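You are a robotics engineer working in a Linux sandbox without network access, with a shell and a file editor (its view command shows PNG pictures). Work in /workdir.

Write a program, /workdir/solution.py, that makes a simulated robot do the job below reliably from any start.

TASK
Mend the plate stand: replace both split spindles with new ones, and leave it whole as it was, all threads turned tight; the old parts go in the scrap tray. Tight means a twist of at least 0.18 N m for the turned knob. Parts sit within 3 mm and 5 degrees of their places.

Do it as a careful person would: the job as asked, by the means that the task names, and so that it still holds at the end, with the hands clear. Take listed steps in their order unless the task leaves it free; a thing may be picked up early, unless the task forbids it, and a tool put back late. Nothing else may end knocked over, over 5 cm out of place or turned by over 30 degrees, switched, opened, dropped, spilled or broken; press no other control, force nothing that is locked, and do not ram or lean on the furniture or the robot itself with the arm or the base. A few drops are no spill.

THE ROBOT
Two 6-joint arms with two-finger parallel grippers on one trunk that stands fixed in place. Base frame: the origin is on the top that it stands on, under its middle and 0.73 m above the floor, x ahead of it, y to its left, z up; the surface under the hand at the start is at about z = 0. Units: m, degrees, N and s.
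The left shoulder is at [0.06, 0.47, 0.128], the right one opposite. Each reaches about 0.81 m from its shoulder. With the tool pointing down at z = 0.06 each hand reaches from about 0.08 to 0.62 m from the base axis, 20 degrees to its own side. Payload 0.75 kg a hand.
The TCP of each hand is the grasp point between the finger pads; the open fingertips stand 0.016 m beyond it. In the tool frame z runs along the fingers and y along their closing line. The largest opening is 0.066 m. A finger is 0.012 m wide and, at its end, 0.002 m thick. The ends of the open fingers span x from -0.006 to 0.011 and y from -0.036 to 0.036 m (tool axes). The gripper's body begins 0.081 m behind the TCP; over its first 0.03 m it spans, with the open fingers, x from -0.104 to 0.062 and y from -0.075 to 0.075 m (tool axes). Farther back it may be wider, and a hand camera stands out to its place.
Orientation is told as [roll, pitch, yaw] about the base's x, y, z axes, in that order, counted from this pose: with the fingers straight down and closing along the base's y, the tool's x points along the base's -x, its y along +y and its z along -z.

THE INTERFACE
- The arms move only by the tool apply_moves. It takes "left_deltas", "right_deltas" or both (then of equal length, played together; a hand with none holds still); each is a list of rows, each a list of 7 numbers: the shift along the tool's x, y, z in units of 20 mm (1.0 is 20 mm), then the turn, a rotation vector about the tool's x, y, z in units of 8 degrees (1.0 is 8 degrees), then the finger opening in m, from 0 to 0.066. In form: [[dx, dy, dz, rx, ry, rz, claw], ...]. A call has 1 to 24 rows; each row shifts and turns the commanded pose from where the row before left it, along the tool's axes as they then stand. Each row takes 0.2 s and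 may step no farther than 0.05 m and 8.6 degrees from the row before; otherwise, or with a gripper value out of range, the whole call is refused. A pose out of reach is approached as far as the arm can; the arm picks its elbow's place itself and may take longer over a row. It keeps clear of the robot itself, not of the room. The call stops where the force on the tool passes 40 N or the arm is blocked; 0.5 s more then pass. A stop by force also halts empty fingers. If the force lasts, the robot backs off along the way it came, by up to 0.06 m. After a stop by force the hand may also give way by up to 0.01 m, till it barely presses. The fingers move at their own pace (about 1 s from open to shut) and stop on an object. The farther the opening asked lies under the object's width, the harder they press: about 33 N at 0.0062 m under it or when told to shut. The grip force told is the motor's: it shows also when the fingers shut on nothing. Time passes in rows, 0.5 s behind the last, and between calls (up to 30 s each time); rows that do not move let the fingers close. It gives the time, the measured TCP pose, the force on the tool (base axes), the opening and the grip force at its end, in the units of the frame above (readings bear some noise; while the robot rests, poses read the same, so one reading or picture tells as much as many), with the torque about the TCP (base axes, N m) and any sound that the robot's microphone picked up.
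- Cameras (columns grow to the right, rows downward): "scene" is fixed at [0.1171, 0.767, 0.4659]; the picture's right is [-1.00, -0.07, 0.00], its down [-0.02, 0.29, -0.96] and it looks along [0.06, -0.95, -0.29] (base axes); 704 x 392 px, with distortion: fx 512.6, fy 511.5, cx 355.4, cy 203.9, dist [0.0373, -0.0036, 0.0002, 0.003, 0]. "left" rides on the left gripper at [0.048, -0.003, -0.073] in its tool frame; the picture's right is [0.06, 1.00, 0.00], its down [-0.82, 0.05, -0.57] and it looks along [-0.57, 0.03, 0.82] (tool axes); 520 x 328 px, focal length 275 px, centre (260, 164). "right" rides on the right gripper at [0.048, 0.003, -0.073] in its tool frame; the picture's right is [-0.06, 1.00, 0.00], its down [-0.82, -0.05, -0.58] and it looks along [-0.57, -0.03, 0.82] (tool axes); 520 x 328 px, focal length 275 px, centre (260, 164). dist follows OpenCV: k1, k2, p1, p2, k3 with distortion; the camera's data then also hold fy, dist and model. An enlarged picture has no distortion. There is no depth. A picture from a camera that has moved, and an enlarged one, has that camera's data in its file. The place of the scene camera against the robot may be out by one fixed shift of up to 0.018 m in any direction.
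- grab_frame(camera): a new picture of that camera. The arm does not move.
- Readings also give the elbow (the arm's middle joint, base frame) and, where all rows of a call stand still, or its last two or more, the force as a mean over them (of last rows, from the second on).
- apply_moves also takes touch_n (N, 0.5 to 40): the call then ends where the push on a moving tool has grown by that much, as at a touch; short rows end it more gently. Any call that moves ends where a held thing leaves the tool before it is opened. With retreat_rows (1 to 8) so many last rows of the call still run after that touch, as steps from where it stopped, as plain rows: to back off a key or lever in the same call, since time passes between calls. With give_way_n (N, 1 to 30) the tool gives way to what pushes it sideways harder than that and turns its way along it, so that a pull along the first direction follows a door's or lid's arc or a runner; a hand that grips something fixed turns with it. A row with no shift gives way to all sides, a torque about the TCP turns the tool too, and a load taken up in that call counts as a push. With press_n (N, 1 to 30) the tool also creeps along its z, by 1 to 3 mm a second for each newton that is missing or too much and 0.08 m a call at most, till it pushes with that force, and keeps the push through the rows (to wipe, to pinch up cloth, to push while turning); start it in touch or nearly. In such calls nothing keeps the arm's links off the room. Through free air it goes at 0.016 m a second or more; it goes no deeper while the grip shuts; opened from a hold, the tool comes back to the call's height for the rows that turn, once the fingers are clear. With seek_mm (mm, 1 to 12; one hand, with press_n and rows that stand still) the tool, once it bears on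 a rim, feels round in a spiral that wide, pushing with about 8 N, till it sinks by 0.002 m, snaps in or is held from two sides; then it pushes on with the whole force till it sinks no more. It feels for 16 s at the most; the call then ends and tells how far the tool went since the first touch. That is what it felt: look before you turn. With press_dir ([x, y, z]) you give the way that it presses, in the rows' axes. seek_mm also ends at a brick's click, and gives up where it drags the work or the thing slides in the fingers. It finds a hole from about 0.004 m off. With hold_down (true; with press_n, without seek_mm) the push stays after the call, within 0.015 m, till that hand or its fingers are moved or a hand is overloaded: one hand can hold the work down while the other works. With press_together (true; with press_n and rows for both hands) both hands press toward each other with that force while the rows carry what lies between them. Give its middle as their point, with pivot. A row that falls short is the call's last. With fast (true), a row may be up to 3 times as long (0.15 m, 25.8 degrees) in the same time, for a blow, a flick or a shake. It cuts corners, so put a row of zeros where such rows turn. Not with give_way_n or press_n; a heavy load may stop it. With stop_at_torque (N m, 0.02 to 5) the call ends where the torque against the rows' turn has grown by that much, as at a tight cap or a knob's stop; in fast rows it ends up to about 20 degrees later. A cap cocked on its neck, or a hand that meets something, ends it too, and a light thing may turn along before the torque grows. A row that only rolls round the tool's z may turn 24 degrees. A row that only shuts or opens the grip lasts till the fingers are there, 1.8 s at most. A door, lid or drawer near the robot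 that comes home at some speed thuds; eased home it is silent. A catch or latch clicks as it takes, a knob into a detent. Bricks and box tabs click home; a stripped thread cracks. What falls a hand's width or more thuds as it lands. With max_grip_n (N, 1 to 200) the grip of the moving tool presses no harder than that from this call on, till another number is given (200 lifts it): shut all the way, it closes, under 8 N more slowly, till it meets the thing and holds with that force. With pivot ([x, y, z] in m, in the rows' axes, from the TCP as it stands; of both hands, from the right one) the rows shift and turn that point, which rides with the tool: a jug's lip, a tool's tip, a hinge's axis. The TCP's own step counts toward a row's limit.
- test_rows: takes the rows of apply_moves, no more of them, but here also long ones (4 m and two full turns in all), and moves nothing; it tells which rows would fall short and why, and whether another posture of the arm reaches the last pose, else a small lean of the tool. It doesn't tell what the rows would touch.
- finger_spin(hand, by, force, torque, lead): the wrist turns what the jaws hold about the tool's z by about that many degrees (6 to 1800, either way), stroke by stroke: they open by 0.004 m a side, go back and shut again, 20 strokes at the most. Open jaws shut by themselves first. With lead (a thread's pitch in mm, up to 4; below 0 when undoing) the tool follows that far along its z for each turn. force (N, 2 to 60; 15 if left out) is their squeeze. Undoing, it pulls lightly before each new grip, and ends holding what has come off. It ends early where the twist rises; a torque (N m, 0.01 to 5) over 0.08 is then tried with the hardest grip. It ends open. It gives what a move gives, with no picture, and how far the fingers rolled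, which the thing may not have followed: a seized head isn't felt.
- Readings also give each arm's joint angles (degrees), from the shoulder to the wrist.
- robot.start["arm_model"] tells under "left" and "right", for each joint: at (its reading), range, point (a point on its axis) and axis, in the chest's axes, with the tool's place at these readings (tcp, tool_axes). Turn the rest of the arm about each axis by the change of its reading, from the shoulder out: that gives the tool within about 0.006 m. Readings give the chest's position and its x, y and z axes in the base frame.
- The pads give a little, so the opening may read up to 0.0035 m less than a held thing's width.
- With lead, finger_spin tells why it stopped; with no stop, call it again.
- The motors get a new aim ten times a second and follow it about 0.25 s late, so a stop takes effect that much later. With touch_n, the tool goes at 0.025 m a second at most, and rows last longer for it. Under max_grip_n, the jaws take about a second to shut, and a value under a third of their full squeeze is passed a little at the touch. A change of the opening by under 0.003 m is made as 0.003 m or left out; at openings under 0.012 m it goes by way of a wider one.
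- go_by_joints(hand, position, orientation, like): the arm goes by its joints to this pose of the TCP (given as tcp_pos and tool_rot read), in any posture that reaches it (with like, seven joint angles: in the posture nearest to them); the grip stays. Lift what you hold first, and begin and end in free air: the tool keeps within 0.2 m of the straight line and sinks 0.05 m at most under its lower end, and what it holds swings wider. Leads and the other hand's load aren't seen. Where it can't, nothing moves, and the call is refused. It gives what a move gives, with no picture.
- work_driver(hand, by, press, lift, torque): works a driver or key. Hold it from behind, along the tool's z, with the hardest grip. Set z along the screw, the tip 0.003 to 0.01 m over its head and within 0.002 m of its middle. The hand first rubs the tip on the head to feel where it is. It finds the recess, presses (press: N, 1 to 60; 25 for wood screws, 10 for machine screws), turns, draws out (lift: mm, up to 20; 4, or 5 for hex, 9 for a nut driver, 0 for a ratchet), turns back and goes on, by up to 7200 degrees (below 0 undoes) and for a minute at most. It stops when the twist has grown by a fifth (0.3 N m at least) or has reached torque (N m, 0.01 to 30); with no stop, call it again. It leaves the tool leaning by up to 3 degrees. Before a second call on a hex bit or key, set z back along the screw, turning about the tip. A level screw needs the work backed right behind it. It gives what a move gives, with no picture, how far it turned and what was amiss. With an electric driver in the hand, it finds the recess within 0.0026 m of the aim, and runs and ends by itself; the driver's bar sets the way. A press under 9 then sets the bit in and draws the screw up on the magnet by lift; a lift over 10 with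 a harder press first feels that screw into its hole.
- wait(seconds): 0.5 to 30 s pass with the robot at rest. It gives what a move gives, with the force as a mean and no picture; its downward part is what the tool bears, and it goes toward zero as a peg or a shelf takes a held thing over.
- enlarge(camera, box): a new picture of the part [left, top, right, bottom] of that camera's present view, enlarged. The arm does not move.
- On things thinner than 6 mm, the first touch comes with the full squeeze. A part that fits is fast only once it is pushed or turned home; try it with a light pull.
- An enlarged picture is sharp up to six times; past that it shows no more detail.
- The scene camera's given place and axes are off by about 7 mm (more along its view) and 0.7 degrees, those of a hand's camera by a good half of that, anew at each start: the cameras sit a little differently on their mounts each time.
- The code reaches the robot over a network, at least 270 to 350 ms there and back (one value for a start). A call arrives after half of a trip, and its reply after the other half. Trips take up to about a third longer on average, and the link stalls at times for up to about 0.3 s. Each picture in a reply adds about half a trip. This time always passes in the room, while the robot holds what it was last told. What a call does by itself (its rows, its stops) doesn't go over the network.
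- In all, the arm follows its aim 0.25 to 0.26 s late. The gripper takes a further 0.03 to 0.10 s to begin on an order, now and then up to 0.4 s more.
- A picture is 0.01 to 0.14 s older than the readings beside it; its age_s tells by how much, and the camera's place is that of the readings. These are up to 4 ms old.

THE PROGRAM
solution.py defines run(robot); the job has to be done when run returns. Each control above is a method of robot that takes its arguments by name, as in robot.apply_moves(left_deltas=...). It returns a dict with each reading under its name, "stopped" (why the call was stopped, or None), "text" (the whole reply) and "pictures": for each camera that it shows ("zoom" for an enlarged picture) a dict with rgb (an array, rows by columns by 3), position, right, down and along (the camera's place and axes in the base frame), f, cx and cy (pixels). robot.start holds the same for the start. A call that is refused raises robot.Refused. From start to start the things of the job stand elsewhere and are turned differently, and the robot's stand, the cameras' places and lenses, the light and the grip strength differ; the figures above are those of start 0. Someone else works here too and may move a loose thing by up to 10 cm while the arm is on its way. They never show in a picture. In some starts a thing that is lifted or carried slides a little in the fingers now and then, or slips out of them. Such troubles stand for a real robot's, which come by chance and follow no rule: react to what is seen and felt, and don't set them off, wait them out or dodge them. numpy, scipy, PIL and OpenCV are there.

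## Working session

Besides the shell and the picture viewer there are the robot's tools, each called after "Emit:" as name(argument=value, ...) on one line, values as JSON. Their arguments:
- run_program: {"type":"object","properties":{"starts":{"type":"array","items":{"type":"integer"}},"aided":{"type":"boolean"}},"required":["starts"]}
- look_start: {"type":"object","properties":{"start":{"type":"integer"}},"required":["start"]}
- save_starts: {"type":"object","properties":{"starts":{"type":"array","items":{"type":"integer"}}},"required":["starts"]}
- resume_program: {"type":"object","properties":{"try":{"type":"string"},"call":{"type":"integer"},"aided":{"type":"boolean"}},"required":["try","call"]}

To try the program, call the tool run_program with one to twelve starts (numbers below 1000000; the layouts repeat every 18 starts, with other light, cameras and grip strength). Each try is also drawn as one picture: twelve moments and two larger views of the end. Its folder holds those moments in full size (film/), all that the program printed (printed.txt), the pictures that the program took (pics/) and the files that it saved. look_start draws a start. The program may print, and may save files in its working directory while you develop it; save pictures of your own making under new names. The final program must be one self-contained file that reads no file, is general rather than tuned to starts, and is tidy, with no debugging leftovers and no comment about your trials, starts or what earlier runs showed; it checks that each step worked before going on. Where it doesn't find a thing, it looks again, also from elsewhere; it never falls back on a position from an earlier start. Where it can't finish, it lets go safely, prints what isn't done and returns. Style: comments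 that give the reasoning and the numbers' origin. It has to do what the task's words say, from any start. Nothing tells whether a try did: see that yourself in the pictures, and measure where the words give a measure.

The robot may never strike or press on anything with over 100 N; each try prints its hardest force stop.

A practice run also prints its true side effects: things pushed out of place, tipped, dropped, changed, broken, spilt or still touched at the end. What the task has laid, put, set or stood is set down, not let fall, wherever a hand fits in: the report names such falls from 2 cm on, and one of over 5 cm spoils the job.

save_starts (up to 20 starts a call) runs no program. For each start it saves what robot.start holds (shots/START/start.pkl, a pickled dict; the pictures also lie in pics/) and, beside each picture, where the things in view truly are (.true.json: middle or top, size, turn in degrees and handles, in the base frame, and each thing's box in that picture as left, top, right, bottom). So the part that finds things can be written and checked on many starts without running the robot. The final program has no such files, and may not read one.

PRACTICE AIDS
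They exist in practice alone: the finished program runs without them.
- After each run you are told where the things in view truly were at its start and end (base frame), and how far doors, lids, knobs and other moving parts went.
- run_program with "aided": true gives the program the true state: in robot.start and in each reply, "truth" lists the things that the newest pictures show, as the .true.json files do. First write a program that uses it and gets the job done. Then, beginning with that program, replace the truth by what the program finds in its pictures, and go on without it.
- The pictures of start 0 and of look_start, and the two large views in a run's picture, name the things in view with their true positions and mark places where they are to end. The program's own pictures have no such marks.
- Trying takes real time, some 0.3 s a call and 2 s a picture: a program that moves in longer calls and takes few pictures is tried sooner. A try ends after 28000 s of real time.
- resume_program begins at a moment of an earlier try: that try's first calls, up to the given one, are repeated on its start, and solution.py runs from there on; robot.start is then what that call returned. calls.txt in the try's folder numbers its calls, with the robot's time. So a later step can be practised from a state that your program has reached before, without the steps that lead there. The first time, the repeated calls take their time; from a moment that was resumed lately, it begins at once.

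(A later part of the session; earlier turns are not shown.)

```bash
cd /workdir; cat dev/src/a_geometry.py dev/src/b_filter.py dev/src/c_shapes.py
```

```text
import contextlib
import itertools

import cv2
import numpy as np
from scipy.spatial.transform import Rotation

MM, DEG = 0.001, np.pi / 180
X, Y, Z = np.eye(3)


class Trouble(Exception):
    """A step did not work. It is tried again a few times, from a new look at things."""


class Slipped(Trouble):
    """What a hand held has left its fingers."""


# ---------------------------------------------------------------- geometry
# Poses are 4 x 4 matrices. Most functions take stacks of them, so that many can be weighed at once.

def turn(axis, angle):
    """Rotation about coordinate axis 0, 1 or 2."""
    c, s = np.cos(angle), np.sin(angle)
    R = np.zeros(np.shape(angle) + (3, 3))
    i, j = (axis + 1) % 3, (axis + 2) % 3
    R[..., axis, axis] = 1
    R[..., i, i] = R[..., j, j] = c
    R[..., j, i], R[..., i, j] = s, -s
    return R


def rot(vector):
    return cv2.Rodrigues(np.array(vector, float))[0]


def rotvec(R):
    return Rotation.from_matrix(R).as_rotvec()


def pose(p=(0, 0, 0), R=np.eye(3)):
    T = np.zeros(np.broadcast_shapes(np.shape(p)[:-1], R.shape[:-2]) + (4, 4))
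    T[..., :3, :3], T[..., :3, 3], T[..., 3, 3] = R, p, 1
    return T


def flat(x, y, yaw, z=0):
    return pose(np.stack(np.broadcast_arrays(x, y, z), -1), turn(2, yaw))


def inv(T):
    return np.linalg.inv(T)


def apply(T, points):
    return np.asarray(points) @ T[:3, :3].T + T[:3, 3]


def raised(T, height):
    return pose(height * Z) @ T


def unit(v):
    return v / (np.linalg.norm(v, axis=-1, keepdims=True) + 1e-12)


def heading(v):
    return np.arctan2(v[..., 1], v[..., 0])


def yaw_of(T):
    """How a thing is turned on the table. Whichever way it rests, its y axis tells."""
    return heading(T[:3, 1]) - np.pi / 2


def spins(T, count=48):
    """Poses of a round thing, each turned about its own axis in equal steps."""
    return (T[..., None, :, :] @ flat(0, 0, np.arange(count) * 2 * np.pi / count)).reshape(-1, 4, 4)


def angle(a, b):
    return np.arccos(np.clip((unit(a) * unit(b)).sum(-1), -1, 1))


def apart(A, B):
    """Distance and angle between two poses."""
    return np.linalg.norm(A[:3, 3] - B[:3, 3]), np.linalg.norm(rotvec(A[:3, :3].T @ B[:3, :3]))


def between(A, B, t):
    R = A[:3, :3] @ rot(t * rotvec(A[:3, :3].T @ B[:3, :3]))
    return pose((1 - t) * A[:3, 3] + t * B[:3, 3], R)


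def adjoint(T):
    """Maps a small shift and turn in the frame T to one about the world's origin."""
    R = T[:3, :3]
    return np.block([[R, np.cross(T[:3, 3], R.T).T], [np.zeros((3, 3)), R]])


def spread(shift, tilt):
    """Six standard deviations from mm and degrees, each one number or three."""
    return np.r_[np.broadcast_to(shift, 3) * MM, np.broadcast_to(tilt, 3) * DEG]


DOWN = np.diag([-1., 1, -1])        # the tool's axes at roll, pitch and yaw 0


def tool_pose(p, yaw, tilt=0, roll=0):
    """The fingers point down, and by `tilt` towards the heading `yaw`."""
    return pose(p, turn(2, yaw) @ turn(1, -tilt) @ turn(0, roll) @ DOWN)


# -------------------------------------------------------------- kinematics
# Link sizes as robot.start["arm_model"] gives them. The upper arm is cranked.
UPPER, FORE, HAND, CRANK = 0.30594, 0.3, 0.1997, 11.31 * DEG


def chain(q):
    """Elbow, wrist and the link rotations in the shoulder's frame."""
    q = np.moveaxis(np.asarray(q), -1, 0)
    A = turn(2, q[0])
    elbow = (A @ turn(1, q[1] + CRANK))[..., 2] * UPPER
    B = A @ turn(1, q[1] + q[2])
    C = B @ turn(2, q[3]) @ turn(1, q[4])
    return elbow, elbow + B[..., 2] * FORE, A, B, C @ turn(2, q[5]), C


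def forward(q):
    _, wrist, _, _, D, _ = chain(q)
    return pose(wrist + D[..., 2] * HAND, D)


def inverse(T):
    """The elbow-up joint angles for a tool pose in the shoulder's frame; NaN where it is too far."""
    w = T[..., :3, 3] - T[..., :3, 2] * HAND
    d = np.linalg.norm(w, axis=-1)
    d = np.where((0.05 < d) & (d < UPPER + FORE), d, np.nan)
    swing, lean = heading(w), np.arccos(w[..., 2] / d)
    upper = lean - np.arccos((UPPER**2 + d * d - FORE**2) / (2 * UPPER * d)) - CRANK
    fore = lean + np.arccos((FORE**2 + d * d - UPPER**2) / (2 * FORE * d))
    M = turn(1, -fore) @ turn(2, -swing) @ T[..., :3, :3]
    return np.stack([swing, upper, fore - upper, heading(M[..., 2]), np.arccos(np.clip(M[..., 2, 2], -1, 1)),
                     np.arctan2(M[..., 2, 1], -M[..., 2, 0])], -1)


def joint_axes(q):
    """Each joint's axis and a point on it."""
    elbow, wrist, A, B, D, C = chain(q)
    return (np.array([Z, A[:, 1], A[:, 1], B[:, 2], C[:, 1], D[:, 2]]),
            np.array([0 * Z, 0 * Z, elbow, wrist, wrist, wrist]))


def weight_torque(q):
    """Torque of the links' weight on each joint; rough masses do, as the give is estimated."""
    axes, points = joint_axes(q)
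    hand = points[3] + chain(q)[4] @ [-0.015, 0, 0.07]
    torque = np.zeros(6)
    for last, mass, at in ((1, 0.8, points[2] / 2), (2, 0.6, (points[2] + points[3]) / 2), (5, 0.9, hand)):
        torque[:last + 1] += (axes * np.cross(at - points, -9.81 * mass * Z)).sum(1)[:last + 1]
    return torque


# -------------------------------------------------------------- estimation
# The readings are millimetres and degrees off, and the tenons need better than a millimetre.
# So one Kalman filter holds the errors of both arms and all cameras together with the poses
# of all things, and every picture refines all of them. Its z = 0 is the table top.

class Filter:
    SIZE = 160

    def __init__(self):
        self.P = np.zeros((self.SIZE, self.SIZE))
        self.frames, self.used = [], 0

    def claim(self, frame, sigma):
        k = slice(self.used, self.used + len(sigma))
        self.used = k.stop
        self.P[k, k] = np.diag(sigma**2)
        self.frames.append(frame)
        return k

    def root(self):
        """S with S S' = P: errors are S z with z of unit spread."""
        value, vector = np.linalg.eigh(self.P)
        keep = value > 1e-14
        return vector[:, keep] * np.sqrt(value[keep])

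    def correct(self, dx):
        for frame in self.frames:
            frame.correct(dx[frame.k])

    def save(self):
        return self.P.copy(), [(f.parent, f.local.copy()) for f in self.frames]

    def restore(self, saved):
        self.P = saved[0].copy()
        for frame, (parent, local) in zip(self.frames, saved[1]):
            frame.parent, frame.local = parent, local.copy()


class Frame:
    """An uncertain pose `local` in its parent frame (None is the table)."""

    def __init__(self, filter_, parent, local, sigma):
        self.filter, self.parent, self.local = filter_, parent, local
        self.k = filter_.claim(self, sigma)

    @property
    def T(self):
        return self.local if self.parent is None else self.parent.T @ self.local

    @property
    def p(self):
        return self.T[:3, 3]

    def jacobian(self):
        """How the frame moves in the world with each of the filter's errors."""
        A = np.zeros((6, Filter.SIZE)) if self.parent is None else self.parent.jacobian()
        A[:, self.k] += adjoint(self.T)
        return A

    def correct(self, dx):
        self.local = self.local @ pose(dx[:3], rot(dx[3:]))

    def loosen(self, sigma, about=None):
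        """It may have moved by so much, along and about the table's axes or those of the world pose `about`."""
        A = adjoint(inv(self.T) @ (pose(self.p) if about is None else about))
        self.filter.P[self.k, self.k] += A * sigma**2 @ A.T

    def doubt(self, point):
        """The covariance of where a point on this frame lies in the world."""
        A = self.jacobian()
        J = A[:3] + np.cross(A[3:].T, point).T
        return J @ self.filter.P @ J.T

    def put(self, parent, local, sigma):
        """Forget what was known of this pose and start from a new one."""
        self.parent, self.local = parent, local
        self.filter.P[self.k, :] = self.filter.P[:, self.k] = 0
        self.loosen(sigma)

    def attach(self, parent, twin=np.eye(4)):
        """Ride on another frame from now on, with all that is known kept. A symmetric thing may be
        counted in another of its equal poses, its `twin`."""
        T, A = self.T @ twin, self.jacobian()
        if parent is not None:
            A = A - parent.jacobian()
        M = np.eye(Filter.SIZE)
        M[self.k] = adjoint(inv(T)) @ A
        self.filter.P = M @ self.filter.P @ M.T
        self.parent, self.local = parent, T if parent is None else inv(parent.T) @ T


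class Joints(Frame):
    """An arm's chain. `local` holds each joint's zero error, and its give in rad per N m."""

    def __init__(self, filter_, shoulder):
        sigma = np.array([2, 2, 2, 2, 2, 2, 0, 0.4, 0.4, 1, 1, 0]) * DEG
        super().__init__(filter_, shoulder, np.zeros(12), sigma)
        self.q = np.zeros(6)

    def true(self, q):
        return q + self.local[:6] + self.local[6:] * weight_torque(q)

    def reading(self, q_true):
        q = q_true - self.local[:6]
        for _ in range(2):
            q = q + q_true - self.true(q)
        return q

    @property
    def T(self):
        return self.parent.T @ forward(self.true(self.q))

    def jacobian(self):
        axes, points = joint_axes(self.true(self.q))
        J = adjoint(self.parent.T) @ np.vstack([np.cross(points, axes).T, axes.T])
        A = self.parent.jacobian()
        A[:, self.k] += np.hstack([J, J * weight_torque(self.q)])
        return A

    def correct(self, dx):
        self.local = self.local + dx


# ------------------------------------------------------------------ shapes

# Colours as log(red / green), log(green / blue) and log(brightness), each less that of the table in
# the same picture, so that light and colour cast drop out. Means and spreads, measured in pictures.
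TABLE, WOOD, DARK, PALE, RED, PAPER = range(6)
PAINTS = np.array([[(0, 0, -0.08), (0.03, 0.03, 0.28)], [(0.21, 0.15, -0.38), (0.06, 0.06, 0.38)],
                   [(0, -0.07, -0.95), (0.06, 0.08, 0.35)], [(-0.055, -0.095, 0.27), (0.025, 0.03, 0.17)],
                   [(0.65, -0.17, -0.75), (0.17, 0.06, 0.4)], [(-0.14, -0.2, 0.25), (0.04, 0.045, 0.3)],
                   [(0, -0.1, -0.4), (0.3, 0.3, 1)]], np.float32)           # the last is anything else


class Thing(Frame):
    """A rigid thing of boxes (two corners) and lathe-turned parts (x, y, profile of r and z), in mm.
    If `edged` boxes are given, only their edges are looked for. It lies on the table in one of its `rests`."""

    def __init__(self, filter_, name, boxes=(), lathes=(), edged=None, rests=(np.eye(4),), paint=WOOD):
        super().__init__(filter_, None, np.eye(4), np.zeros(6))
        self.name, self.rests, self.paint = name, np.array(rests), paint
        self.placed = False             # whether there is a pose for it at all
        self.lost = None                # while its pose is in doubt: the centre, reach and swing of the search
        self.boxes = np.array(boxes, float).reshape(-1, 2, 3) * MM
        self.lathes = [(np.array([x, y]) * MM, np.array(p, float) * MM) for x, y, p in lathes]
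        hulls = [[[*(o - p[:, 0].max()), p[0, 1]], [*(o + p[:, 0].max()), p[-1, 1]]] for o, p in self.lathes]
        self.hulls = np.concatenate([self.boxes, np.reshape(hulls, (-1, 2, 3))])
        self.lo, self.hi = self.hulls[:, 0].min(0), self.hulls[:, 1].max(0)
        self.edged = self.boxes if edged is None else np.array(edged) * MM
        # Points well inside the thing: from any side, the picture has its paint there.
        rng = np.random.default_rng(0)
        self.core = np.vstack([a + (b - a) * rng.uniform(0.1, 0.9, (int(np.sort(b - a)[1:].prod()**0.3 * 125), 3)) for a, b in self.edged]
                              + [[(*o, z) for z in np.arange(p[0, 1] + 0.008, p[-1, 1] - 0.006, 0.012)] for o, p in self.lathes])

    def lay(self, rest):
        """Take in that it lies on the table in that rest: its height and two tilts are known from that."""
        T, filter_ = self.T @ inv(rest), self.filter
        H = (adjoint(pose(-T[:3, 3])) @ self.jacobian())[2:5]
        gain = filter_.P @ H.T @ inv(H @ filter_.P @ H.T + 1e-9 * np.eye(3))
        filter_.correct(gain @ np.r_[-T[2, 3], np.cross(T[:3, 2], Z)[:2]])
        filter_.P = filter_.P - gain @ H @ filter_.P
        T = self.T @ inv(rest)
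        self.local = flat(*T[:2, 3], yaw_of(T)) @ rest

    @property
    def middle(self):
        return apply(self.T, (self.lo + self.hi) / 2)

    def corners(self):
        return np.array(list(itertools.product(*zip(self.lo, self.hi))))

    def marks(self):
        """Its boxes' corners and its axes' ends in the world: the same set for poses that look the same."""
        return apply(self.T, [p for box in self.boxes for p in itertools.product(*box.T)]
                     + [(*o, z) for o, profile in self.lathes for z in profile[[0, -1], 1]])

    def outline(self, eye, step):
        """Points on the edges that face `eye`, `step` rad apart, and their tangents, in the thing's frame."""
        ends = []
        for box, a, i, j in itertools.product(self.edged, range(3), (0, 1), (0, 1)):
            u, v = (a + 1) % 3, (a + 2) % 3
            if (eye[u] > box[i, u]) == i or (eye[v] > box[j, v]) == j:
                ends.append(box.copy()[None])
                ends[-1][..., u], ends[-1][..., v] = box[i, u], box[j, v]
        for o, profile in self.lathes:
            def on(k, a):
                r, z = profile[k, 0], profile[k, 1]
                return np.stack(np.broadcast_arrays(o[0] + r * np.cos(a + phi), o[1] + r * np.sin(a + phi), z), -1)

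            rho, phi = np.hypot(*(eye[:2] - o)) + 1e-9, heading(eye[:2] - o)
            (r, z), (dr, dz) = profile[:-1].T, np.diff(profile, axis=0).T
            limit = dz * r + dr * (eye[2] - z)              # a cone shows where dz rho cos(a) passes this
            k = np.flatnonzero(abs(limit) < dz * rho)[:, None]
            ends += [on(k + [0, 1], side * np.arccos(limit[k] / dz[k] / rho)) for side in (-1, 1)]
            shows = np.outer(dz * rho, np.cos((np.arange(48) + 0.5) * np.pi / 24)) > limit[:, None]
            k, a = np.nonzero((shows[1:] != shows[:-1]) & (dr[:-1] * dz[1:] > dz[:-1] * dr[1:])[:, None])
            ends.append(on(k[:, None] + 1, (a[:, None] + [0, 1]) * np.pi / 24))         # the convex rims
        a, b = np.concatenate(ends).swapaxes(0, 1)
        sweep = np.r_[0, np.cumsum(angle(a - eye, b - eye))]
        t, k = np.modf(np.interp(np.arange(step / 2, sweep[-1], step), sweep, np.arange(len(sweep))))
        k = k.astype(int)
        return a[k] + t[:, None] * (b - a)[k], unit(b - a)[k]

    def hides(self, eye, points, grow=-0.3 * MM):
        """Which of the points (own frame) the thing covers as seen from `eye`."""
        d = points - eye
        d[abs(d) < 1e-9] = 1e-9
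        hidden = np.zeros(len(d), bool)

        def crosses(box, rays):
            t0, t1 = (box[0] - grow - eye) / rays, (box[1] + grow - eye) / rays
            enter, leave = np.minimum(t0, t1).max(1), np.maximum(t0, t1).min(1)
            return (enter < leave) & (enter < 1) & (leave > 0)

        for box in self.boxes:
            hidden |= crosses(box, d)
        for (o, profile), hull in zip(self.lathes, self.hulls[len(self.boxes):]):
            near = np.flatnonzero(crosses(hull, d))
            e, rays = eye[:2] - o, d[near]
            levels = np.linspace(profile[0, 1] + 2e-4, profile[-1, 1] - 2e-4, 24)
            closest = -(rays[:, :2] @ e) / (rays[:, :2]**2).sum(1)
            t = np.clip(np.column_stack([closest, (levels - eye[2]) / rays[:, 2:]]), 0, 1)
            r = np.interp(eye[2] + t * rays[:, 2:], profile[:, 1], profile[:, 0], -1, -1)
            hidden[near] |= (np.hypot(e[0] + t * rays[:, :1], e[1] + t * rays[:, 1:2]) < r + grow).any(1)
        return hidden

    def distance(self, points, solid=False):
        """Distance of world points from the thing or, if `solid`, from the box around it; below zero inside."""
        p = apply(inv(self.T), points)[..., None, :]
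        if solid:
            out = np.maximum(self.lo - p, p - self.hi)[..., 0, :]
            return np.linalg.norm(np.maximum(out, 0), axis=-1) + np.minimum(out.max(-1), 0)
        out, n = np.maximum(self.hulls[:, 0] - p, p - self.hulls[:, 1]), len(self.boxes)
        low, high = self.hulls[n:, 0, :2], self.hulls[n:, 1, :2]        # turned parts count as cylinders
        out[..., n:, 0] = np.linalg.norm(p[..., :2] - (low + high) / 2, axis=-1) - (high - low)[:, 0] / 2
        out[..., n:, 1] = -1
        return (np.linalg.norm(np.maximum(out, 0), axis=-1) + np.minimum(out.max(-1), 0)).min(-1)

    def balls(self):
        """A row of balls (x, y, z, r) that stands for a slim thing when it is carried."""
        size = self.hi - self.lo
        r, axis = np.sort(size)[1] / 2, np.eye(3)[size.argmax()]
        steps = np.linspace(-1, 1, int(size.max() / r / 1.5) + 1) * (size.max() / 2 - r)
        return np.column_stack([(self.lo + self.hi) / 2 + np.outer(steps, axis), np.full(len(steps), r)])

    def footprint(self):
        """Points of the box around the thing that cover the table under it, as it usually rests."""
        counts = np.where(abs(self.rests[0][2, :3]) > 0.7, 1, (self.hi - self.lo) // 0.03 + 2).astype(int)
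        return np.array(list(itertools.product(*map(np.linspace, self.lo, self.hi, counts))))


def lying(radius, middle, slope=0):
    """A round thing on its side, with the point `middle` mm up its axis over the origin."""
    return pose(np.array([-middle, 0, radius]) * MM, turn(1, np.pi / 2 - slope * DEG))


# Sizes in mm, measured from close pictures. The stand's x runs along it, y from front to back.
ROW_Y, POST_X, HOLE_X = -45, (-118, 118), (-70.5, -23.5, 23.5, 70.5)
SEAT_Z, BASE_Z, RAIL_Z, KNOB_Z, STUD_Z = 22, 36, 156, 176, 188
POST = [(0, 36), (10.5, 36), (10.5, 52), (8, 57), (10.3, 63), (8.3, 71), (10, 96), (8.3, 121), (10.3, 129), (8, 135),
        (10.5, 140), (10.5, 156), (0, 156)]
STUD = [(0, 156), (3, 156), (3, 188), (0, 188)]
DOWEL = [(0, 36), (5.5, 36), (5.5, 101), (0, 101)]
STAND = dict(
    boxes=[[(-140, -65, 12), (140, -25, 36)], [(-140, 25, 12), (140, 65, 36)], [(-126, -75, 0), (-102.5, 75, 12)],
           [(102.5, -75, 0), (126, 75, 12)], [(-135, 33.4, 101), (135, 57, 115)]],
    lathes=[(x, ROW_Y, part) for x in POST_X for part in (POST, STUD)]
    + [(x, 45, DOWEL) for x in (-117.5, *HOLE_X, 117.5)])
RAIL = dict(boxes=[[(-135, -13, 0), (135, 13, 20)]])
KNOB = dict(lathes=[(0, 0, [(0, 0), (11, 0), (11, 4), (8.5, 8), (14.5, 14), (14.5, 26.3), (8, 33), (0, 35)])],
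            rests=[np.eye(4), lying(14.5, 17)])
HALF_SPINDLE = [(0, 0), (3, 0), (4, 1.5), (4, 14), (6.5, 14), (6.5, 22), (4.8, 26), (6.2, 31), (5, 37), (6.5, 64)]
SPINDLE = dict(lathes=[(0, 0, HALF_SPINDLE + [(r, 148 - z) for r, z in HALF_SPINDLE[::-1]])], rests=[lying(6.5, 74)])
BLOCK = dict(boxes=[[(-25, -50, 0), (25, 50, 22)]], paint=PALE)
SPARE_PLACES = (0, -26, 8), (0, 26, 8)
TRAY = dict(boxes=[[(-40.5, -94, 0), (40.5, 94, 4)], [(-40.5, -94, 0), (-37, 94, 32)], [(37, -94, 0), (40.5, 94, 32)],
                   [(-40.5, -94, 0), (40.5, -90, 32)], [(-40.5, 90, 0), (40.5, 94, 32)]],
            edged=[[(-40.5, -94, 0), (40.5, 94, 32)]], paint=RED)
# The leaflet is a board that leans back by 30 degrees; the box behind its face covers its prop and foot.
LEAFLET = dict(boxes=[[(-210, 0, 0), (210, 170, 302)]], edged=[[(-210, 0, 0), (210, 1, 302)]],
               rests=[pose(4 * MM * Z, turn(0, -30 * DEG))], paint=PAPER)
```

```bash
cd /workdir; cat dev/src/d_vision.py
```

```text
# ------------------------------------------------------------------ vision

# A finger's outline in the tool's frame (mm; y counts from the pad), measured in the hand's own
# pictures: up the near outer edge, over the tip and down the far inner edge. Then its knuckle.
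FINGER = np.array([(16.75, 19.15, -25), (8.16, 1.69, 16.61), (8.16, 0.08, 16.61), (-1.68, 0, 16.45),
                   (-15.55, 3.82, -22)])
KNUCKLE = np.array([(31, 4, -46), (31, 80, -46)])
MOUNT = spread(4, 0.3)                              # how far off a hand's camera sits on its mount
# Relative changes of red, green and blue become one of brightness and two of hue, so that the light
# does not matter. The woods differ little in hue, so hue counts more.
TONES = np.array([(1 / 3, 3, 0), (1 / 3, -3, 2), (1 / 3, 0, -2)], np.float32)


def finger(points, gap, side):
    return (points * MM + [0, gap / 2, 0]) * [1, side, 1]


class View:
    """One picture, with the frame of the camera that took it."""

    def __init__(self, picture, camera):
        self.camera, self.rgb, self.f = camera, picture["rgb"], picture["f"]
        self.centre = np.array([picture["cx"], picture["cy"]]) - 0.5
        self.size = np.array(self.rgb.shape[1::-1])
        if "dist" in picture:
            def matrix(fy):
                return np.array([[self.f, 0, self.centre[0]], [0, fy, self.centre[1]], [0, 0, 1]])
            self.rgb = cv2.undistort(self.rgb, matrix(picture["fy"]), np.array(picture["dist"]), None, matrix(self.f))
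        self.smooth = cv2.GaussianBlur(self.rgb.astype(np.float32), (0, 0), 0.7) + 12
        self.mask = np.zeros(self.rgb.shape[:2], np.uint8)      # the hand's own fingers
        self.balls = np.zeros((0, 4))                           # arms that may stand in the way
        self.T = camera.T

    def pixels(self, points):
        p = (np.asarray(points) - self.T[:3, 3]) @ self.T[:3, :3]
        return p[..., :2] / np.maximum(p[..., 2:], 1e-3) * self.f + self.centre

    def rays(self, pixels):
        d = (np.asarray(pixels, float) - self.centre) / self.f
        return unit(np.concatenate([d, np.ones_like(d[..., :1])], -1) @ self.T[:3, :3].T)

    def mask_fingers(self, tool, gap):
        for side in (-1, 1):
            blade = self.pixels(apply(tool, finger(FINGER, gap, side)))
            knuckle = self.pixels(apply(tool, finger(KNUCKLE, gap, side)))
            far = blade[4] + 2 * (blade[4] - blade[3])
            for shape in ([*blade[:4], far], [blade[0], *knuckle, [knuckle[1, 0], far[1]], far]):
                cv2.fillPoly(self.mask, [np.clip(shape, -3e4, 3e4).astype(np.int32)], 1)
        self.mask = cv2.dilate(self.mask, np.ones((9, 9)))

    def inside(self, u, border=3):
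        return (u > border).all(-1) & (u < self.size - 1 - border).all(-1)

    def visible(self, points, things):
        u = self.pixels(points)
        free = self.inside(u)
        free[free] = self.mask[u[free, 1].astype(int), u[free, 0].astype(int)] == 0
        eye = self.T[:3, 3]
        if len(self.balls):
            d, c = points[free] - eye, self.balls[:, :3] - eye
            t = np.clip(d @ c.T / (d * d).sum(1)[:, None], 0, 1)
            free[free] = (np.linalg.norm(t[..., None] * d[:, None] - c, axis=2) > self.balls[:, 3]).all(1)
        for thing in things:
            back = inv(thing.T)
            free[free] = ~thing.hides(apply(back, eye), apply(back, points[free]))
        return free

    def edges(self, things, others, step=5):
        """Where the things' edges should show: world points, pixels, normals and the thing's number."""
        self.T, parts = self.camera.T, []
        for number, thing in enumerate(things):
            T = thing.T
            points, tangents = thing.outline(apply(inv(T), self.T[:3, 3]), step / self.f)
            parts.append(np.column_stack([apply(T, points), tangents @ T[:3, :3].T, np.full(len(points), number)]))
        parts = np.vstack(parts)
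        parts = parts[self.visible(parts[:, :3], {*things, *others})]
        return self.project(parts[:, :3], parts[:, 3:6]) + (parts[:, 6].astype(int),)

    def project(self, points, tangents):
        u = self.pixels(points)
        return points, u, unit((self.pixels(points + 1e-4 * tangents) - u)[..., ::-1] * 1e4 * [1, -1])

    def steps_across(self, u, n, reach):
        """The steps in tone within `reach` pixels along the normals: offsets, strengths, tone changes."""
        k, rgb = np.arange(-reach - 2, reach + 3), 0
        for aside in (-1.5, 0, 1.5):
            at = ((u + aside * n[:, ::-1] * [1, -1])[:, None] + k[:, None] * n[:, None]).astype(np.float32)
            rgb += cv2.remap(self.smooth, at[..., 0], at[..., 1], cv2.INTER_LINEAR, borderMode=cv2.BORDER_REPLICATE)
        slope, level = (rgb[:, 2:] - rgb[:, :-2]) / 2, rgb[:, 2:-2]
        changes = [s / level @ TONES for s in (slope[:, :-2], slope[:, 1:-1], slope[:, 2:])]
        a, b, c = np.linalg.norm(changes, axis=-1)
        offsets = k[2:-2] + np.clip(0.5 * (a - c) / np.minimum(a - 2 * b + c, -1e-9), -0.5, 0.5)
        return offsets, np.where((b >= a) & (b > c), b, 0), changes[1]

    def agreement(self, things, others):
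        """How many edge points of the things should show, and by how much more of them lie on a step in
        the picture than 4 pixels beside one: 0.4 to 0.8 for a right pose, mostly under 0.25 for a wrong one."""
        _, u, n, _ = self.edges(things, others, step=3)
        if len(u) < 8:
            return 0, 0
        offsets, strength, _ = self.steps_across(u, n, 6)
        strength = strength**2 / (strength**2 + 0.04**2)
        left, on, right = ((strength * np.exp(-0.5 * (offsets - aside)**2)).max(1).mean() for aside in (-4, 0, 4))
        return len(u), on - (left + right) / 2

    def sensitivity(self, points, n):
        """Pixels along the normal per small world shift and turn of the points."""
        R = self.T[:3, :3]
        p = (points - self.T[:3, 3]) @ R
        J = (np.column_stack([n, -(n * p[:, :2]).sum(1) / p[:, 2]]) * (self.f / p[:, 2:])) @ R.T
        return np.hstack([J, np.cross(points, J)])

    def edge_maps(self):
        """For eight directions, how much an edge that runs that way stands out near each pixel."""
        if not hasattr(self, "maps"):
            tones = np.log(self.smooth) @ TONES
            gx, gy = cv2.Sobel(tones, -1, 1, 0) / 8, cv2.Sobel(tones, -1, 0, 1) / 8
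            total, maps = (gx**2 + gy**2).sum(2), []
            for a in np.arange(8) * np.pi / 8:
                share = ((gx * np.cos(a) + gy * np.sin(a))**2).sum(2) / (total + 1e-9)
                m = (share**3 * total / (total + 0.04**2)).astype(np.float32)
                m = cv2.GaussianBlur(cv2.dilate(m, np.ones((3, 3))), (0, 0), 1.5)
                m -= cv2.blur(m, (21, 21))
                m[self.mask > 0] = m[[0, -1]] = m[:, [0, -1]] = 0
                maps.append(m)
            self.maps = np.array(maps)
        return self.maps

    def colours(self, u):
        rgb = np.log(self.smooth[u[..., 1].astype(int), u[..., 0].astype(int)])
        return np.stack([rgb[..., 0] - rgb[..., 1], rgb[..., 1] - rgb[..., 2], rgb.mean(-1)], -1)

    def table_colour(self, things, otherwise):
        """The commonest colour where the table in front of the robot should show."""
        spots = np.mgrid[4:43, -40:41, 0:1].reshape(3, -1).T * 0.01
        colours = self.colours(self.pixels(spots[self.visible(spots, things)]) + 0.5)
        if len(colours) < 80:
            return otherwise
        some = colours[::len(colours) // 40]
        alike = np.linalg.norm(some[:, None, :2] - colours[:, :2], axis=2) < 0.05
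        return np.median(colours[alike[alike.sum(1).argmax()]], 0)

    def paints(self, u):
        """For pixels, how likely each of the paints is."""
        off = (self.colours(u + 0.5) - self.table)[..., None, :] - PAINTS[:, 0]
        odds = np.exp(-0.5 * ((off / PAINTS[:, 1])**2).sum(-1)) / PAINTS[:, 1].prod(1) + 1e-9
        odds /= odds.sum(-1, keepdims=True)
        odds[..., PAPER] += 0.7 * (odds[..., WOOD] + odds[..., PALE])       # it bears drawings of the stand
        return odds

    def paints_on(self, thing, others):
        points = apply(thing.T, thing.core)
        return self.paints(self.pixels(points[self.visible(points, set(others) - {thing})]))

    def support(self, u, n):
        """Sum of the edge maps over the last axis of pixels and normals."""
        way = np.round(np.arctan2(n[..., 1], n[..., 0]) * 8 / np.pi).astype(int) % 8
        u = np.clip(np.round(u), 0, self.size - 1).astype(int)
        return self.edge_maps()[way, u[..., 1], u[..., 0]].sum(-1)


def match(offsets, strength, H, z, sigma):
    """Softly pair edge points with the steps in the picture and solve for the whitened errors `z`."""
    dz = np.zeros_like(z)
    for _ in range(5):
        fit = strength * np.exp(-0.5 * ((offsets - (H @ dz)[:, None]) / sigma)**2)
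        total = fit.sum(1)
        target, weight = (fit * offsets).sum(1) / (total + 1e-9), total / (total + 0.15)
        # Neighbouring points on an edge err alike, so each counts as half a measurement.
        weighted = H.T * weight * 0.5 / sigma**2
        information = weighted @ H + np.eye(len(z))
        dz = np.linalg.solve(information, weighted @ target - z)
    return dz, information, weight


def calibrate_camera(view, tool, gap, rng):
    """Find how a hand's camera sits on its mount from the outline of the dark fingers: first by trying
    many shifts, as the fingers' faces have shading edges too, then exactly.
    Returns how well the worst of their long edges shows, from 0 to 1."""
    def outline():
        view.T, parts = view.camera.T, []
        for number, (side, k) in enumerate(itertools.product((-1, 1), (0, 2, 3))):
            a, b = apply(tool.T, finger(FINGER[k:k + 2], gap, side))
            along = np.linspace(*{0: (0.3, 0.97, 20), 2: (0.2, 0.8, 5), 3: (0.03, 0.95, 24)}[k])
            parts.append((*view.project(a + np.outer(along, b - a), side * (a - b)), np.full(len(along), number)))
        parts = [np.concatenate(part) for part in zip(*parts)]
        return [part[view.inside(parts[1])] for part in parts]

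    points, _, n, _ = outline()
    light, best = np.log(view.smooth.mean(2)), np.zeros((1, 3))
    for reach, aside in ((6 * MM, 5), (2 * MM, 3), (0.7 * MM, 2)):
        shifts = best[rng.integers(len(best), size=4000)] + rng.normal(size=(4000, 3)) * reach
        u = view.pixels(points - shifts[:, None])
        outer, inner = (np.clip(np.round(u + side * aside * n), 0, view.size - 1).astype(int) for side in (1, -1))
        contrast = light[outer[..., 1], outer[..., 0]] - light[inner[..., 1], inner[..., 0]]
        best = shifts[np.argsort(-np.clip(contrast, -0.3, 0.7).mean(1))[:20]]
    view.camera.put(tool, inv(tool.T) @ pose(best[0]) @ view.T, MOUNT)
    filter_ = tool.filter
    S = filter_.root()
    z = np.zeros(S.shape[1])
    for reach, sigma in ((5, 2), (4, 1.2), (3, 0.7), (3, 0.6)):
        points, u, n, edge = outline()
        offsets, strength, slope = view.steps_across(u, n, reach)
        strength = np.where(slope[..., 0] > 0, strength, 0)**2
        H = view.sensitivity(points, n) @ (tool.jacobian() - view.camera.jacobian()) @ S
        dz, information, weight = match(offsets, strength / (strength + 0.1**2), H, z, sigma)
        z += dz
        filter_.correct(S @ dz)
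    filter_.P = S @ np.linalg.solve(information, S.T)
    return min(weight[edge == number].mean() for number in (0, 2, 3, 5))


def align(view, things, others, S, rng):
    """Where the filter is too unsure to pair edges one by one: draw likely errors, keep those under
    which the edges lie best on the picture's, and draw again around them."""
    points, u, n, owner = view.edges(things, others, step=7)
    if len(u) < 8:
        return np.zeros(S.shape[1])
    H, camera = np.zeros((len(u), 2, S.shape[1])), view.camera.jacobian()
    for number, thing in enumerate(things):
        mine, A = owner == number, (thing.jacobian() - camera) @ S
        for axis in (0, 1):
            H[mine, axis] = view.sensitivity(points[mine], np.tile(np.eye(2)[axis], (mine.sum(), 1))) @ A
    U, size, V = np.linalg.svd(H.reshape(2 * len(u), -1) / np.sqrt(len(u)), full_matrices=False)
    keep = size > 0.8                                   # the errors that move the edges by about a pixel
    if size[0] < 2:
        return np.zeros(S.shape[1])
    modes = (U * size)[:, keep].T * np.sqrt(len(u))
    best, reach = np.zeros((1, keep.sum())), np.full(keep.sum(), 1.3)
    for count in (6000, 2400, 1600, 1000, 600):
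        draws = best[rng.integers(len(best), size=count)] + rng.normal(size=(count, keep.sum())) * reach
        draws = np.vstack([best, draws])
        score = np.concatenate([view.support(u + (d @ modes).reshape(len(d), -1, 2), n)
                                for d in np.array_split(draws, 8)]) / len(u) - 0.002 * (draws**2).sum(1)
        best = draws[np.argsort(-score)[:count // 100]]
        reach = np.minimum(reach * 0.75, count / 1000 / size[keep])
    return V[keep].T @ best[0]


def fit_edges(view, things, others, rng):
    """Refine the filter until the things' edges lie on the picture's."""
    filter_ = view.camera.filter
    S = filter_.root()
    z = align(view, things, others, S, rng)
    filter_.correct(S @ z)
    for sigma in (3.5, 2.2, 1.4, 0.9, 0.9):
        points, u, n, owner = view.edges(things, others)
        if len(u) < 8:
            return
        offsets, strength, _ = view.steps_across(u, n, int(2.2 * sigma + 2))
        J, camera = view.sensitivity(points, n), view.camera.jacobian()
        H = np.zeros((len(u), len(z)))
        for number, thing in enumerate(things):
            H[owner == number] = J[owner == number] @ ((thing.jacobian() - camera) @ S)
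        dz, information, _ = match(offsets, strength**2 / (strength**2 + 0.025**2), H, z, sigma)
        z += dz
        filter_.correct(S @ dz)
    filter_.P = S @ np.linalg.solve(information, S.T)
    view.T = view.camera.T


def search(view, group, others, centre, reach, swing, rng):
    """The best few poses on the table for a thing and what stands on it, each with the way it rests:
    within `reach` of `centre` (x, y, yaw) and turned from that by no more than `swing`.
    They are judged by its paint, bare table around it, the edges that show from above, and by how much
    of the paint in the picture it accounts for. The table may seem too high or low to a camera."""
    thing, view.T = group[0], view.camera.T
    pixels = np.stack(np.meshgrid(*(np.arange(0, size, 2) for size in view.size)), -1).reshape(-1, 2)
    rays = view.rays(pixels)
    ground = view.T[:3, 3] + rays * view.T[2, 3] / np.maximum(-rays[:, 2:], 0.1)
    paints, shown = view.paints(pixels), view.visible(ground, others)
    # Walls look like paper and bright table like the block, so these two go by their wooden drawings and spindles.
    mass = (paints[:, WOOD if thing.paint in (PAPER, PALE) else thing.paint] > 0.8) * shown + 1e-9
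    spots = rng.choice(pixels, 40, p=mass / mass.sum()).astype(np.float32)
    paints[~shown] = 0.25                                   # hidden: neither for nor against
    paints = cv2.GaussianBlur(paints.astype(np.float32).reshape((view.size[1] + 1) // 2, -1, len(PAINTS)), (0, 0), 0.8)
    slop = np.sqrt(view.camera.doubt(np.array([*centre[:2], 0]))[2, 2])
    found = []
    for rest in thing.rests:
        core, rims = [], []
        for part in group:
            T = rest @ inv(thing.T) @ part.T
            core.append(np.column_stack([apply(T, part.core), np.full(len(part.core), part.paint)]))
            eye = apply(inv(T), Z)
            points, tangents = part.outline(eye, 0.005)
            rims.append(np.hstack([apply(T, points), apply(T, points + MM * tangents)])[~part.hides(eye, points)])
        core, rims = (rng.permutation(np.vstack(a))[:70] for a in (core, rims))
        corners = apply(rest, thing.corners())[:, :2]
        around = turn(2, np.arange(16) * np.pi / 8)[..., 0]
        around[:, :2] = corners.mean(0) + (np.ptp(corners, axis=0) / 2 + 0.012) * np.clip(around[:, :2] * 1.5, -1, 1)
        points = np.vstack([core[:, :3], around, rims[:, :3], rims[:, 3:]]).astype(np.float32)
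        paint, n = np.r_[core[:, 3], [TABLE] * 16].astype(int), len(core)
        spacing = 0.008 + 0.05 * np.linalg.norm(np.ptp(core[:, :3], axis=0))

        def score(draws):
            M = (inv(view.T) @ flat(*draws.T))[:, :3].astype(np.float32)
            p = points @ np.swapaxes(M[..., :3], 1, 2) + M[:, None, :, 3]
            scale = view.f / np.maximum(p[..., 2:], 1e-3)
            u = p[..., :2] * scale + view.centre.astype(np.float32)
            cell = np.clip(u[:, :n + 16], 0, view.size - 1).astype(int) // 2
            hits = paints[cell[..., 1], cell[..., 0], paint]
            inner, (on, beyond) = hits[:, :n].mean(1), np.split(u[:, n + 16:], 2, 1)
            if thing.paint == PAPER:                        # its face must be turned to the camera
                inner *= (unit(M[..., 3]) * M[..., 1]).sum(1) > 0.2
            total, fair = inner.copy(), inner > np.quantile(inner, 0.85 * (len(draws) > 1000))
            edges = view.support(on[fair], (beyond - on)[fair, :, ::-1] * [1, -1]) / len(rims)
            gaps = (spots**2).sum(1) - 2 * u[fair, :n] @ spots.T + (u[fair, :n]**2 - (spacing * scale[fair, :n])**2 / 2).sum(2)[..., None]
            total[fair] += 0.4 * hits[fair, n:].mean(1) + inner[fair] * 2.5 * edges + (gaps.min(1) < 0).mean(1)
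            return total - 0.02 * (draws[:, 3] / slop)**2

        draws = rng.uniform(-1, 1, (int(8000 + 1.6e5 * reach**2), 4)) * [reach, reach, swing, slop] + [*centre, 0]
        for step in (0.015, 0.01, 0.007, 0.004, 0.002, 0.001):
            scores = np.concatenate([score(d) for d in np.array_split(draws, len(draws) // 2000 + 3)])
            order, best = np.argsort(-scores)[:2000], []
            while len(order) and len(best) < 20:            # the best draw of each neighbourhood
                best.append(order[0])
                off = draws[order] - draws[order[0]]
                order = order[(np.hypot(*off[:, :2].T) > 0.025 + slop) | (np.cos(off[:, 2]) < 0.9)]
            best, scores = draws[best], scores[best]
            shifts = rng.normal(size=(2400 // len(best), *best.shape)) * step * [1, 1, 8, 0]
            sight = (best - [*view.T[:2, 3], 0, view.T[2, 3]]) * [1, 1, 0, 1] / view.T[2, 3]
            shifts += sight * rng.normal(size=(*shifts.shape[:2], 1)) * min(slop, 2 * step)
            draws = np.vstack([best, *(best + shifts)])
        found += [(s, flat(*draw) @ rest, rest) for s, draw in zip(scores, best)]
    return [f[1:] for f in sorted(found, key=lambda f: -f[0])[:3]]
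```

```bash
cd /workdir; cat dev/src/e_arm.py
```

```text
# ------------------------------------------------------------------- an arm

OPEN = 0.066
# Balls (x, y, z, r in mm, tool frame) that cover a finger, y from its pad, and the gripper's body.
FINGER_BALLS = np.array([(1, 2, 13, 3.5), (6, 2, 13, 3.5), (-2, 4, 3, 5.5), (7, 4, 3, 5.5), (-5, 7, -9, 7.5), (8, 7, -9, 7.5),
                         (-7, 11, -23, 10), (9, 11, -23, 10), (-8, 14, -42, 16), (14, 14, -42, 16), (6, 12, -62, 26)])
BODY_BALLS = np.array([(x, y, -104, 24) for x in (-82, -50, -18, 12, 40) for y in (-52, -17, 17, 52)]
                      + [(48, 0, -80, 14), (-70, 0, -140, 35), (0, 0, -150, 48), (0, 0, -200, 45)])


def camera_pose(picture):
    axes = np.column_stack([picture["right"], picture["down"], picture["along"]])
    return pose(picture["position"], Rotation.from_matrix(axes).as_matrix())


class Lag:
    """How far each joint rests from its command: an offset, a sag with the links' weight, and friction
    against the way it last moved. Learnt as the arm moves, from values seen on small test steps."""
    SCATTER = np.array([0.09, 0.11, 0.13, 0.1, 0.15, 0.14]) * DEG      # the joints stick and slip by this much

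    def __init__(self):
        self.mean = np.array([(0, 0, 0.28), (0, -0.14, 0.5), (0, -0.17, 0.48), (0, 0, 0.15), (0, 0, 0.2), (0, 0, 0.3)]) * DEG
        self.P = np.tile(np.diag([0.5, 0.1, 0.12])**2, (6, 1, 1)) * DEG**2

    @staticmethod
    def terms(q, way):
        return np.column_stack([np.ones(6), weight_torque(q), way])

    def __call__(self, q, way):
        return (self.terms(q, way) * self.mean).sum(1)

    def learn(self, q, way, lag, travel):
        """Returns the offsets found: by so much the command is not where it was believed to be."""
        self.P[:, 0, 0] += (0.01 * travel)**2 + (0.02 * DEG)**2
        h = self.terms(q, way)
        Ph = np.einsum("jab,jb->ja", self.P, h)
        gain = Ph / ((h * Ph).sum(1) + self.SCATTER**2)[:, None] * abs(way)[:, None]
        self.mean += gain * (lag - self(q, way))[:, None]
        self.P -= gain[:, :, None] * Ph[:, None, :]
        offsets, self.mean[:, 0] = self.mean[:, 0].copy(), 0
        return offsets

    def forget_offsets(self):
        self.P[:, 0, 0] += (0.5 * DEG)**2


class Arm:
    """Moves one hand to true poses. It plans in the joints, where friction and sag can be undone."""

    def __init__(self, world, name):
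        self.world, self.robot, self.name = world, world.robot, name
        side = 1 if name == "left" else -1
        self.shoulder = pose((0.06, 0.47 * side, 0.128))
        # Joint ranges with a margin. The first joint meets the trunk at 78 degrees inwards.
        swing = (-76.5, 65) if side > 0 else (-65, 76.5)
        self.limits = np.array([swing, (-40, 67), (18, 165), (-170, 170), (12, 123), (-170, 170)]).T * DEG
        self.base = Frame(world.filter, None, self.shoulder, spread(4, 1))
        self.joints = Joints(world.filter, self.base)
        self.tool = Frame(world.filter, self.joints, np.eye(4), np.zeros(6))    # what the model misses here
        self.lag = Lag()
        self.held, self.grip, self.calibrated = None, OPEN, False
        self.read(self.robot.start)
        mount = inv(self.reading) @ camera_pose(self.robot.start["pictures"][name])
        self.camera = Frame(world.filter, self.tool, mount, MOUNT)
        self.anchor()

    @property
    def T(self):
        return self.tool.T

    @property
    def q_true(self):
        return self.joints.true(self.q)

    def read(self, reply):
        def value(key):
            return np.array(reply[f"{self.name}_{key}"])
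        R = Rotation.from_euler("xyz", value("tool_rot"), degrees=True).as_matrix() @ DOWN
        self.reading = pose(value("tcp_pos"), R)
        self.gap, self.squeeze = float(value("finger_gap")), float(value("grip_force"))
        self.force, self.torque = value("ft_force"), value("ft_torque")
        self.q = inverse(inv(self.shoulder) @ self.reading)
        # What the arm's model misses (0.7 mm, 0.3 degrees) changes as the joints move, over some 15 degrees.
        kept = np.exp(-np.linalg.norm(self.q - self.joints.q) / (15 * DEG))
        P, k = self.world.filter.P, self.tool.k
        P[k, :] *= kept
        P[:, k] *= kept
        self.tool.local = between(np.eye(4), self.tool.local, kept)
        self.tool.loosen(spread(0.7, 0.3) * np.sqrt(1 - kept**2))
        self.joints.q = self.q

    def solve(self, T):
        """The true joint angles for a true tool pose."""
        return inverse(inv(self.base.T) @ T @ inv(self.tool.local))

    def slack(self, q):
        """How far true joint angles keep from their limits; below zero out of reach."""
        read = q - self.joints.local[:6]
        return np.nan_to_num(np.minimum(read - self.limits[0], self.limits[1] - read).min(-1), nan=-1)

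    def balls(self, q, gap, load=()):
        """World balls (..., n, 4) that cover the arm at true joint angles `q`, with `load` in its hand."""
        fingers = [(FINGER_BALLS * MM + [0, gap / 2, 0, 0]) * [1, side, 1, 1] for side in (-1, 1)]
        hand = np.vstack([*fingers, BODY_BALLS * MM, np.reshape(load, (-1, 4))])
        elbow, wrist, _, _, D, _ = chain(q)
        points = wrist[..., None, :] + (hand[:, :3] + HAND * Z) @ np.swapaxes(D, -1, -2)
        links = [elbow * t for t in (0.6, 0.8, 1)] + [elbow + (wrist - elbow) * t for t in (0.2, 0.4, 0.6, 0.8)]
        points = apply(self.base.T, np.concatenate([points, np.stack(links, -2)], -2))
        radii = np.r_[hand[:, 3], [0.045] * len(links)]
        return np.concatenate([points, np.broadcast_to(radii[:, None], points.shape[:-1] + (1,))], -1)

    def load(self, thing=None, grasp=None):
        """The balls of a thing held with `grasp` (its pose in the tool's frame); by default of what is held."""
        if thing is None:
            if self.held is None:
                return ()
            thing, grasp = self.held, self.held.local
        balls = thing.balls()
        return np.column_stack([apply(grasp, balls[:, :3]), balls[:, 3]])

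    def send(self, rows, **options):
        """Returns whether all rows ran."""
        for i in range(0, len(rows), 24):
            try:
                reply = self.robot.apply_moves(**{f"{self.name}_deltas": rows[i:i + 24]}, **options)
            except self.robot.Refused as refusal:
                self.anchor()
                raise Trouble(f"a move of the {self.name} hand was refused: {refusal}") from refusal
            ran = not reply["stopped"] and "short" not in reply["text"]
            self.world.read(reply)
            if not ran:
                self.anchor()
            self.world.check_grips()
            if not ran:
                return False
        return True

    def rows_to(self, command):
        """The rows that take the command to new joint angles: one, unless that would pass a row's limits."""
        A, B, self.command = forward(self.command), forward(command), command
        count = int(np.max(np.divide(apart(A, B), (0.048, 8.4 * DEG)))) + 1
        poses = np.array([between(A, B, k / count) for k in range(count + 1)])
        return [np.r_[step[:3, 3] / 0.02, rotvec(step[:3, :3]) / (8 * DEG), self.grip].tolist()
                for step in inv(poses[:-1]) @ poses[1:]]

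    def play(self, path, touching=False, **options):
        """Send joint readings to pass through, one a row, each with the lag added that it will meet.
        While `touching` something, the joints' lag tells of the push and is not learnt from.
        Returns whether all rows ran."""
        start, rows, way = self.q, [], np.zeros(6)
        for q in path:
            moves = abs(q - self.aim) > 0.03 * DEG
            way, self.aim = np.where(moves, np.sign(q - self.aim), way), np.where(moves, q, self.aim)
            rows += self.rows_to(self.aim + self.lag(self.aim, way))
        self.resting = False
        if not self.send(rows, **options):
            return False
        if not touching:
            self.command = self.command - self.lag.learn(self.q, way, self.command - self.q, np.linalg.norm(self.q - start))
            self.aim = self.q
        return True

    def anchor(self):
        """At the start and after a stop, the command is only known from the readings."""
        self.aim, self.command, self.resting = self.q, self.q + self.lag(self.q, np.zeros(6)), True
        self.lag.forget_offsets()

    def legs(self, corners, step):
        """Joint readings along straight joint-space legs, close enough for one row each."""
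        path = []
        for a, b in zip(corners, corners[1:]):
            fine = [forward(q) for q in np.linspace(a, b, 9)]
            size = np.max([apart(A, B) for A, B in zip(fine, fine[1:])], 0) * 8
            path += list(np.linspace(a, b, int(max(size[0] / step, size[1] / (5.5 * DEG))) + 2)[1:])
        return [self.joints.reading(q) for q in path]

    def line(self, T, step=0.02, **options):
        """Move the tool straight to a true pose."""
        start = self.T
        distance, turned = apart(start, T)
        count = int(max(distance / step, turned / (5.5 * DEG))) + 1
        path = self.solve(np.array([between(start, T, t) for t in np.arange(1, count + 1) / count]))
        if self.slack(path).min() < -1.5 * DEG:
            raise Trouble(f"the {self.name} hand cannot reach that far")
        return self.play([self.joints.reading(q) for q in path], **options)

    def settle(self, T, tolerance=0.6 * MM, points=((0, 0, 0),), tries=8):
        """Creep up on a true pose until the `points` (tool frame) are within the tolerance; height counts
        half. Each joint that moves scatters anew, so only those are moved that are worth it."""
        for attempt in range(tries + 1):
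            A, at = self.joints.jacobian()[:, self.joints.k][:, :6], apply(self.T, points)
            weight = np.array([1, 1, 0.5]) / np.sqrt(len(at))
            J = np.vstack([(A[:3] + np.cross(A[3:].T, p).T) * weight[:, None] for p in at] + [0.04 * A[3:]])
            miss = np.r_[((apply(T, points) - at) * weight).ravel(), 0.04 * rotvec(T[:3, :3] @ self.T[:3, :3].T)]
            if np.linalg.norm(miss) < tolerance or attempt == tries:
                return np.linalg.norm(miss)
            options = []
            for used in map(np.array, itertools.islice(itertools.product((False, True), repeat=6), 1, None)):
                step = np.zeros(6)
                step[used] = np.linalg.lstsq(J[:, used], miss, rcond=None)[0]
                options.append((((miss - J @ step)**2).sum() + 0.5 * ((J * Lag.SCATTER * used)**2).sum(), step))
            self.play([self.q + min(options, key=lambda o: o[0])[1]])

    def rest(self, grip=None):
        """Put the command in the middle of the joints' friction; at its edge the arm creeps by up to
        0.5 mm a second. Then open or shut the fingers, if asked."""
        if self.resting and grip in (None, self.grip):
            return
        self.aim, rows = self.q, self.rows_to(self.q + self.lag(self.q, np.zeros(6)))
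        if grip is not None:
            self.grip = grip
            rows.append([0, 0, 0, 0, 0, 0, grip])
        self.send(rows)
        self.resting = True

    def roll(self, by, step=23 * DEG, **options):
        """Turn the last joint alone; rows that only roll may take 24 degrees."""
        count = int(abs(by) / step) + 1
        self.command = self.command + [0, 0, 0, 0, 0, by]
        ran = self.send([[0, 0, 0, 0, 0, by / count / (8 * DEG), self.grip]] * count, **options)
        self.aim = self.q
        return ran

    def room(self, T, gap, load=(), ignore=()):
        """For true tool poses, the room in m around the fingers, and around the rest of the arm; for that
        also 8 mm count for each degree that the joints keep from their limits. Below zero a pose is barred."""
        q, n = self.solve(T).reshape(-1, 6), 2 * len(FINGER_BALLS)
        room = np.repeat(self.slack(q)[:, None] * 8 * MM / DEG, 2, 1)
        able = np.flatnonzero(room[:, 1] > 0)
        for some in np.array_split(able, len(able) // 400 + 1) if len(able) else ():
            each = self.world.clearance(self, q[some], gap, load, ignore)
            room[some] = np.column_stack([each[:, :n].min(1), np.minimum(room[some, 1], each[:, n:].min(1))])
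        return room.reshape(T.shape[:-2] + (2,))

    def travel(self, T, margin=0.025):
        """Go round everything that is known to a true pose."""
        goal = self.solve(T)
        if self.slack(goal) < -1.5 * DEG:
            raise Trouble(f"the {self.name} hand cannot reach that place")
        path = [self.q] + self.legs(self.route(goal, margin), 0.03 if self.held else 0.038)
        if not self.play(path[1:]) and apart(self.T, T)[0] > 0.015:
            reached = np.linalg.norm(np.array(path) - self.q, axis=1).argmin()
            self.play(self.legs([self.q_true, self.joints.true(path[max(0, reached - 3)])], 0.02))
            raise Trouble(f"the {self.name} arm was held up on its way")

    def withdraw(self):
        """Take the hand out of the way, high up in front of its own shoulder."""
        side = np.sign(self.shoulder[1, 3])
        places = np.array([tool_pose((x, side * y, 0.34), 0) for x in (0.3, 0.25) for y in (0.44, 0.4)])
        if min(apart(self.T, T)[0] for T in places) > 0.04:
            self.travel(places[np.minimum(self.room(places, OPEN, self.load()).min(1), 0.06).argmax()])

    def route(self, goal, margin):
        """Corners of a free path in the joints: two random trees grow together, then shortcuts are taken."""
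        start, rng, load, gap = self.q_true, self.world.rng, self.load(), max(self.gap, self.grip)
        weights = np.array([0.5, 0.5, 0.4, 0.2, 0.25, 0.12])          # about m of travel per rad
        ends = np.array([start, goal])
        room = self.world.clearance(self, ends, gap, load).min(1)

        def free(a, b):
            q = np.linspace(a, b, int(np.linalg.norm((a - b) * weights) / 0.012) + 2)
            # Close to its two ends a path need be no freer than they are.
            away = np.linalg.norm((q[:, None] - ends) * weights, axis=2)
            need = np.minimum(margin, (room - 0.002 + 0.15 * away).min(1))
            return (self.world.clearance(self, q, gap, load).min(1) >= need).all()

        path, trees = [start, goal], ([[start]], [[goal]])
        for attempt in itertools.count():
            if attempt == 0 and free(start, goal):
                return path
            if attempt > 600:
                raise Trouble(f"no free way for the {self.name} arm")
            mine, other = trees[attempt % 2], trees[1 - attempt % 2]
            branch = mine[rng.integers(len(mine))]
            q = branch[-1] + rng.normal(size=6) * rng.uniform(0.02, 0.1) / weights + [0, -0.1, -0.05, 0, 0, 0]
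            q = np.clip(q, *(self.limits + self.joints.local[:6]))
            if free(branch[-1], q):
                mine.append(branch + [q])
                nearest = min(other, key=lambda b: np.linalg.norm((b[-1] - q) * weights))
                if free(q, nearest[-1]):
                    path = (mine[-1] + nearest[::-1])[::-1 if attempt % 2 else 1]
                    break
        for _ in range(40):
            s = np.sort(rng.uniform(0, len(path) - 1, 2))
            i, j = s.astype(int)
            a, b = (path[k] + (t - k) * (path[k + 1] - path[k]) for k, t in zip((i, j), s))
            if i < j and free(a, b):
                path = path[:i + 1] + [a, b] + path[j + 1:]
        corners = [start]
        while len(path) > 1:
            path = path[next((k for k in range(len(path) - 1, 1, -1) if free(path[0], path[k])), 1):]
            corners.append(path[0])
        return corners
```

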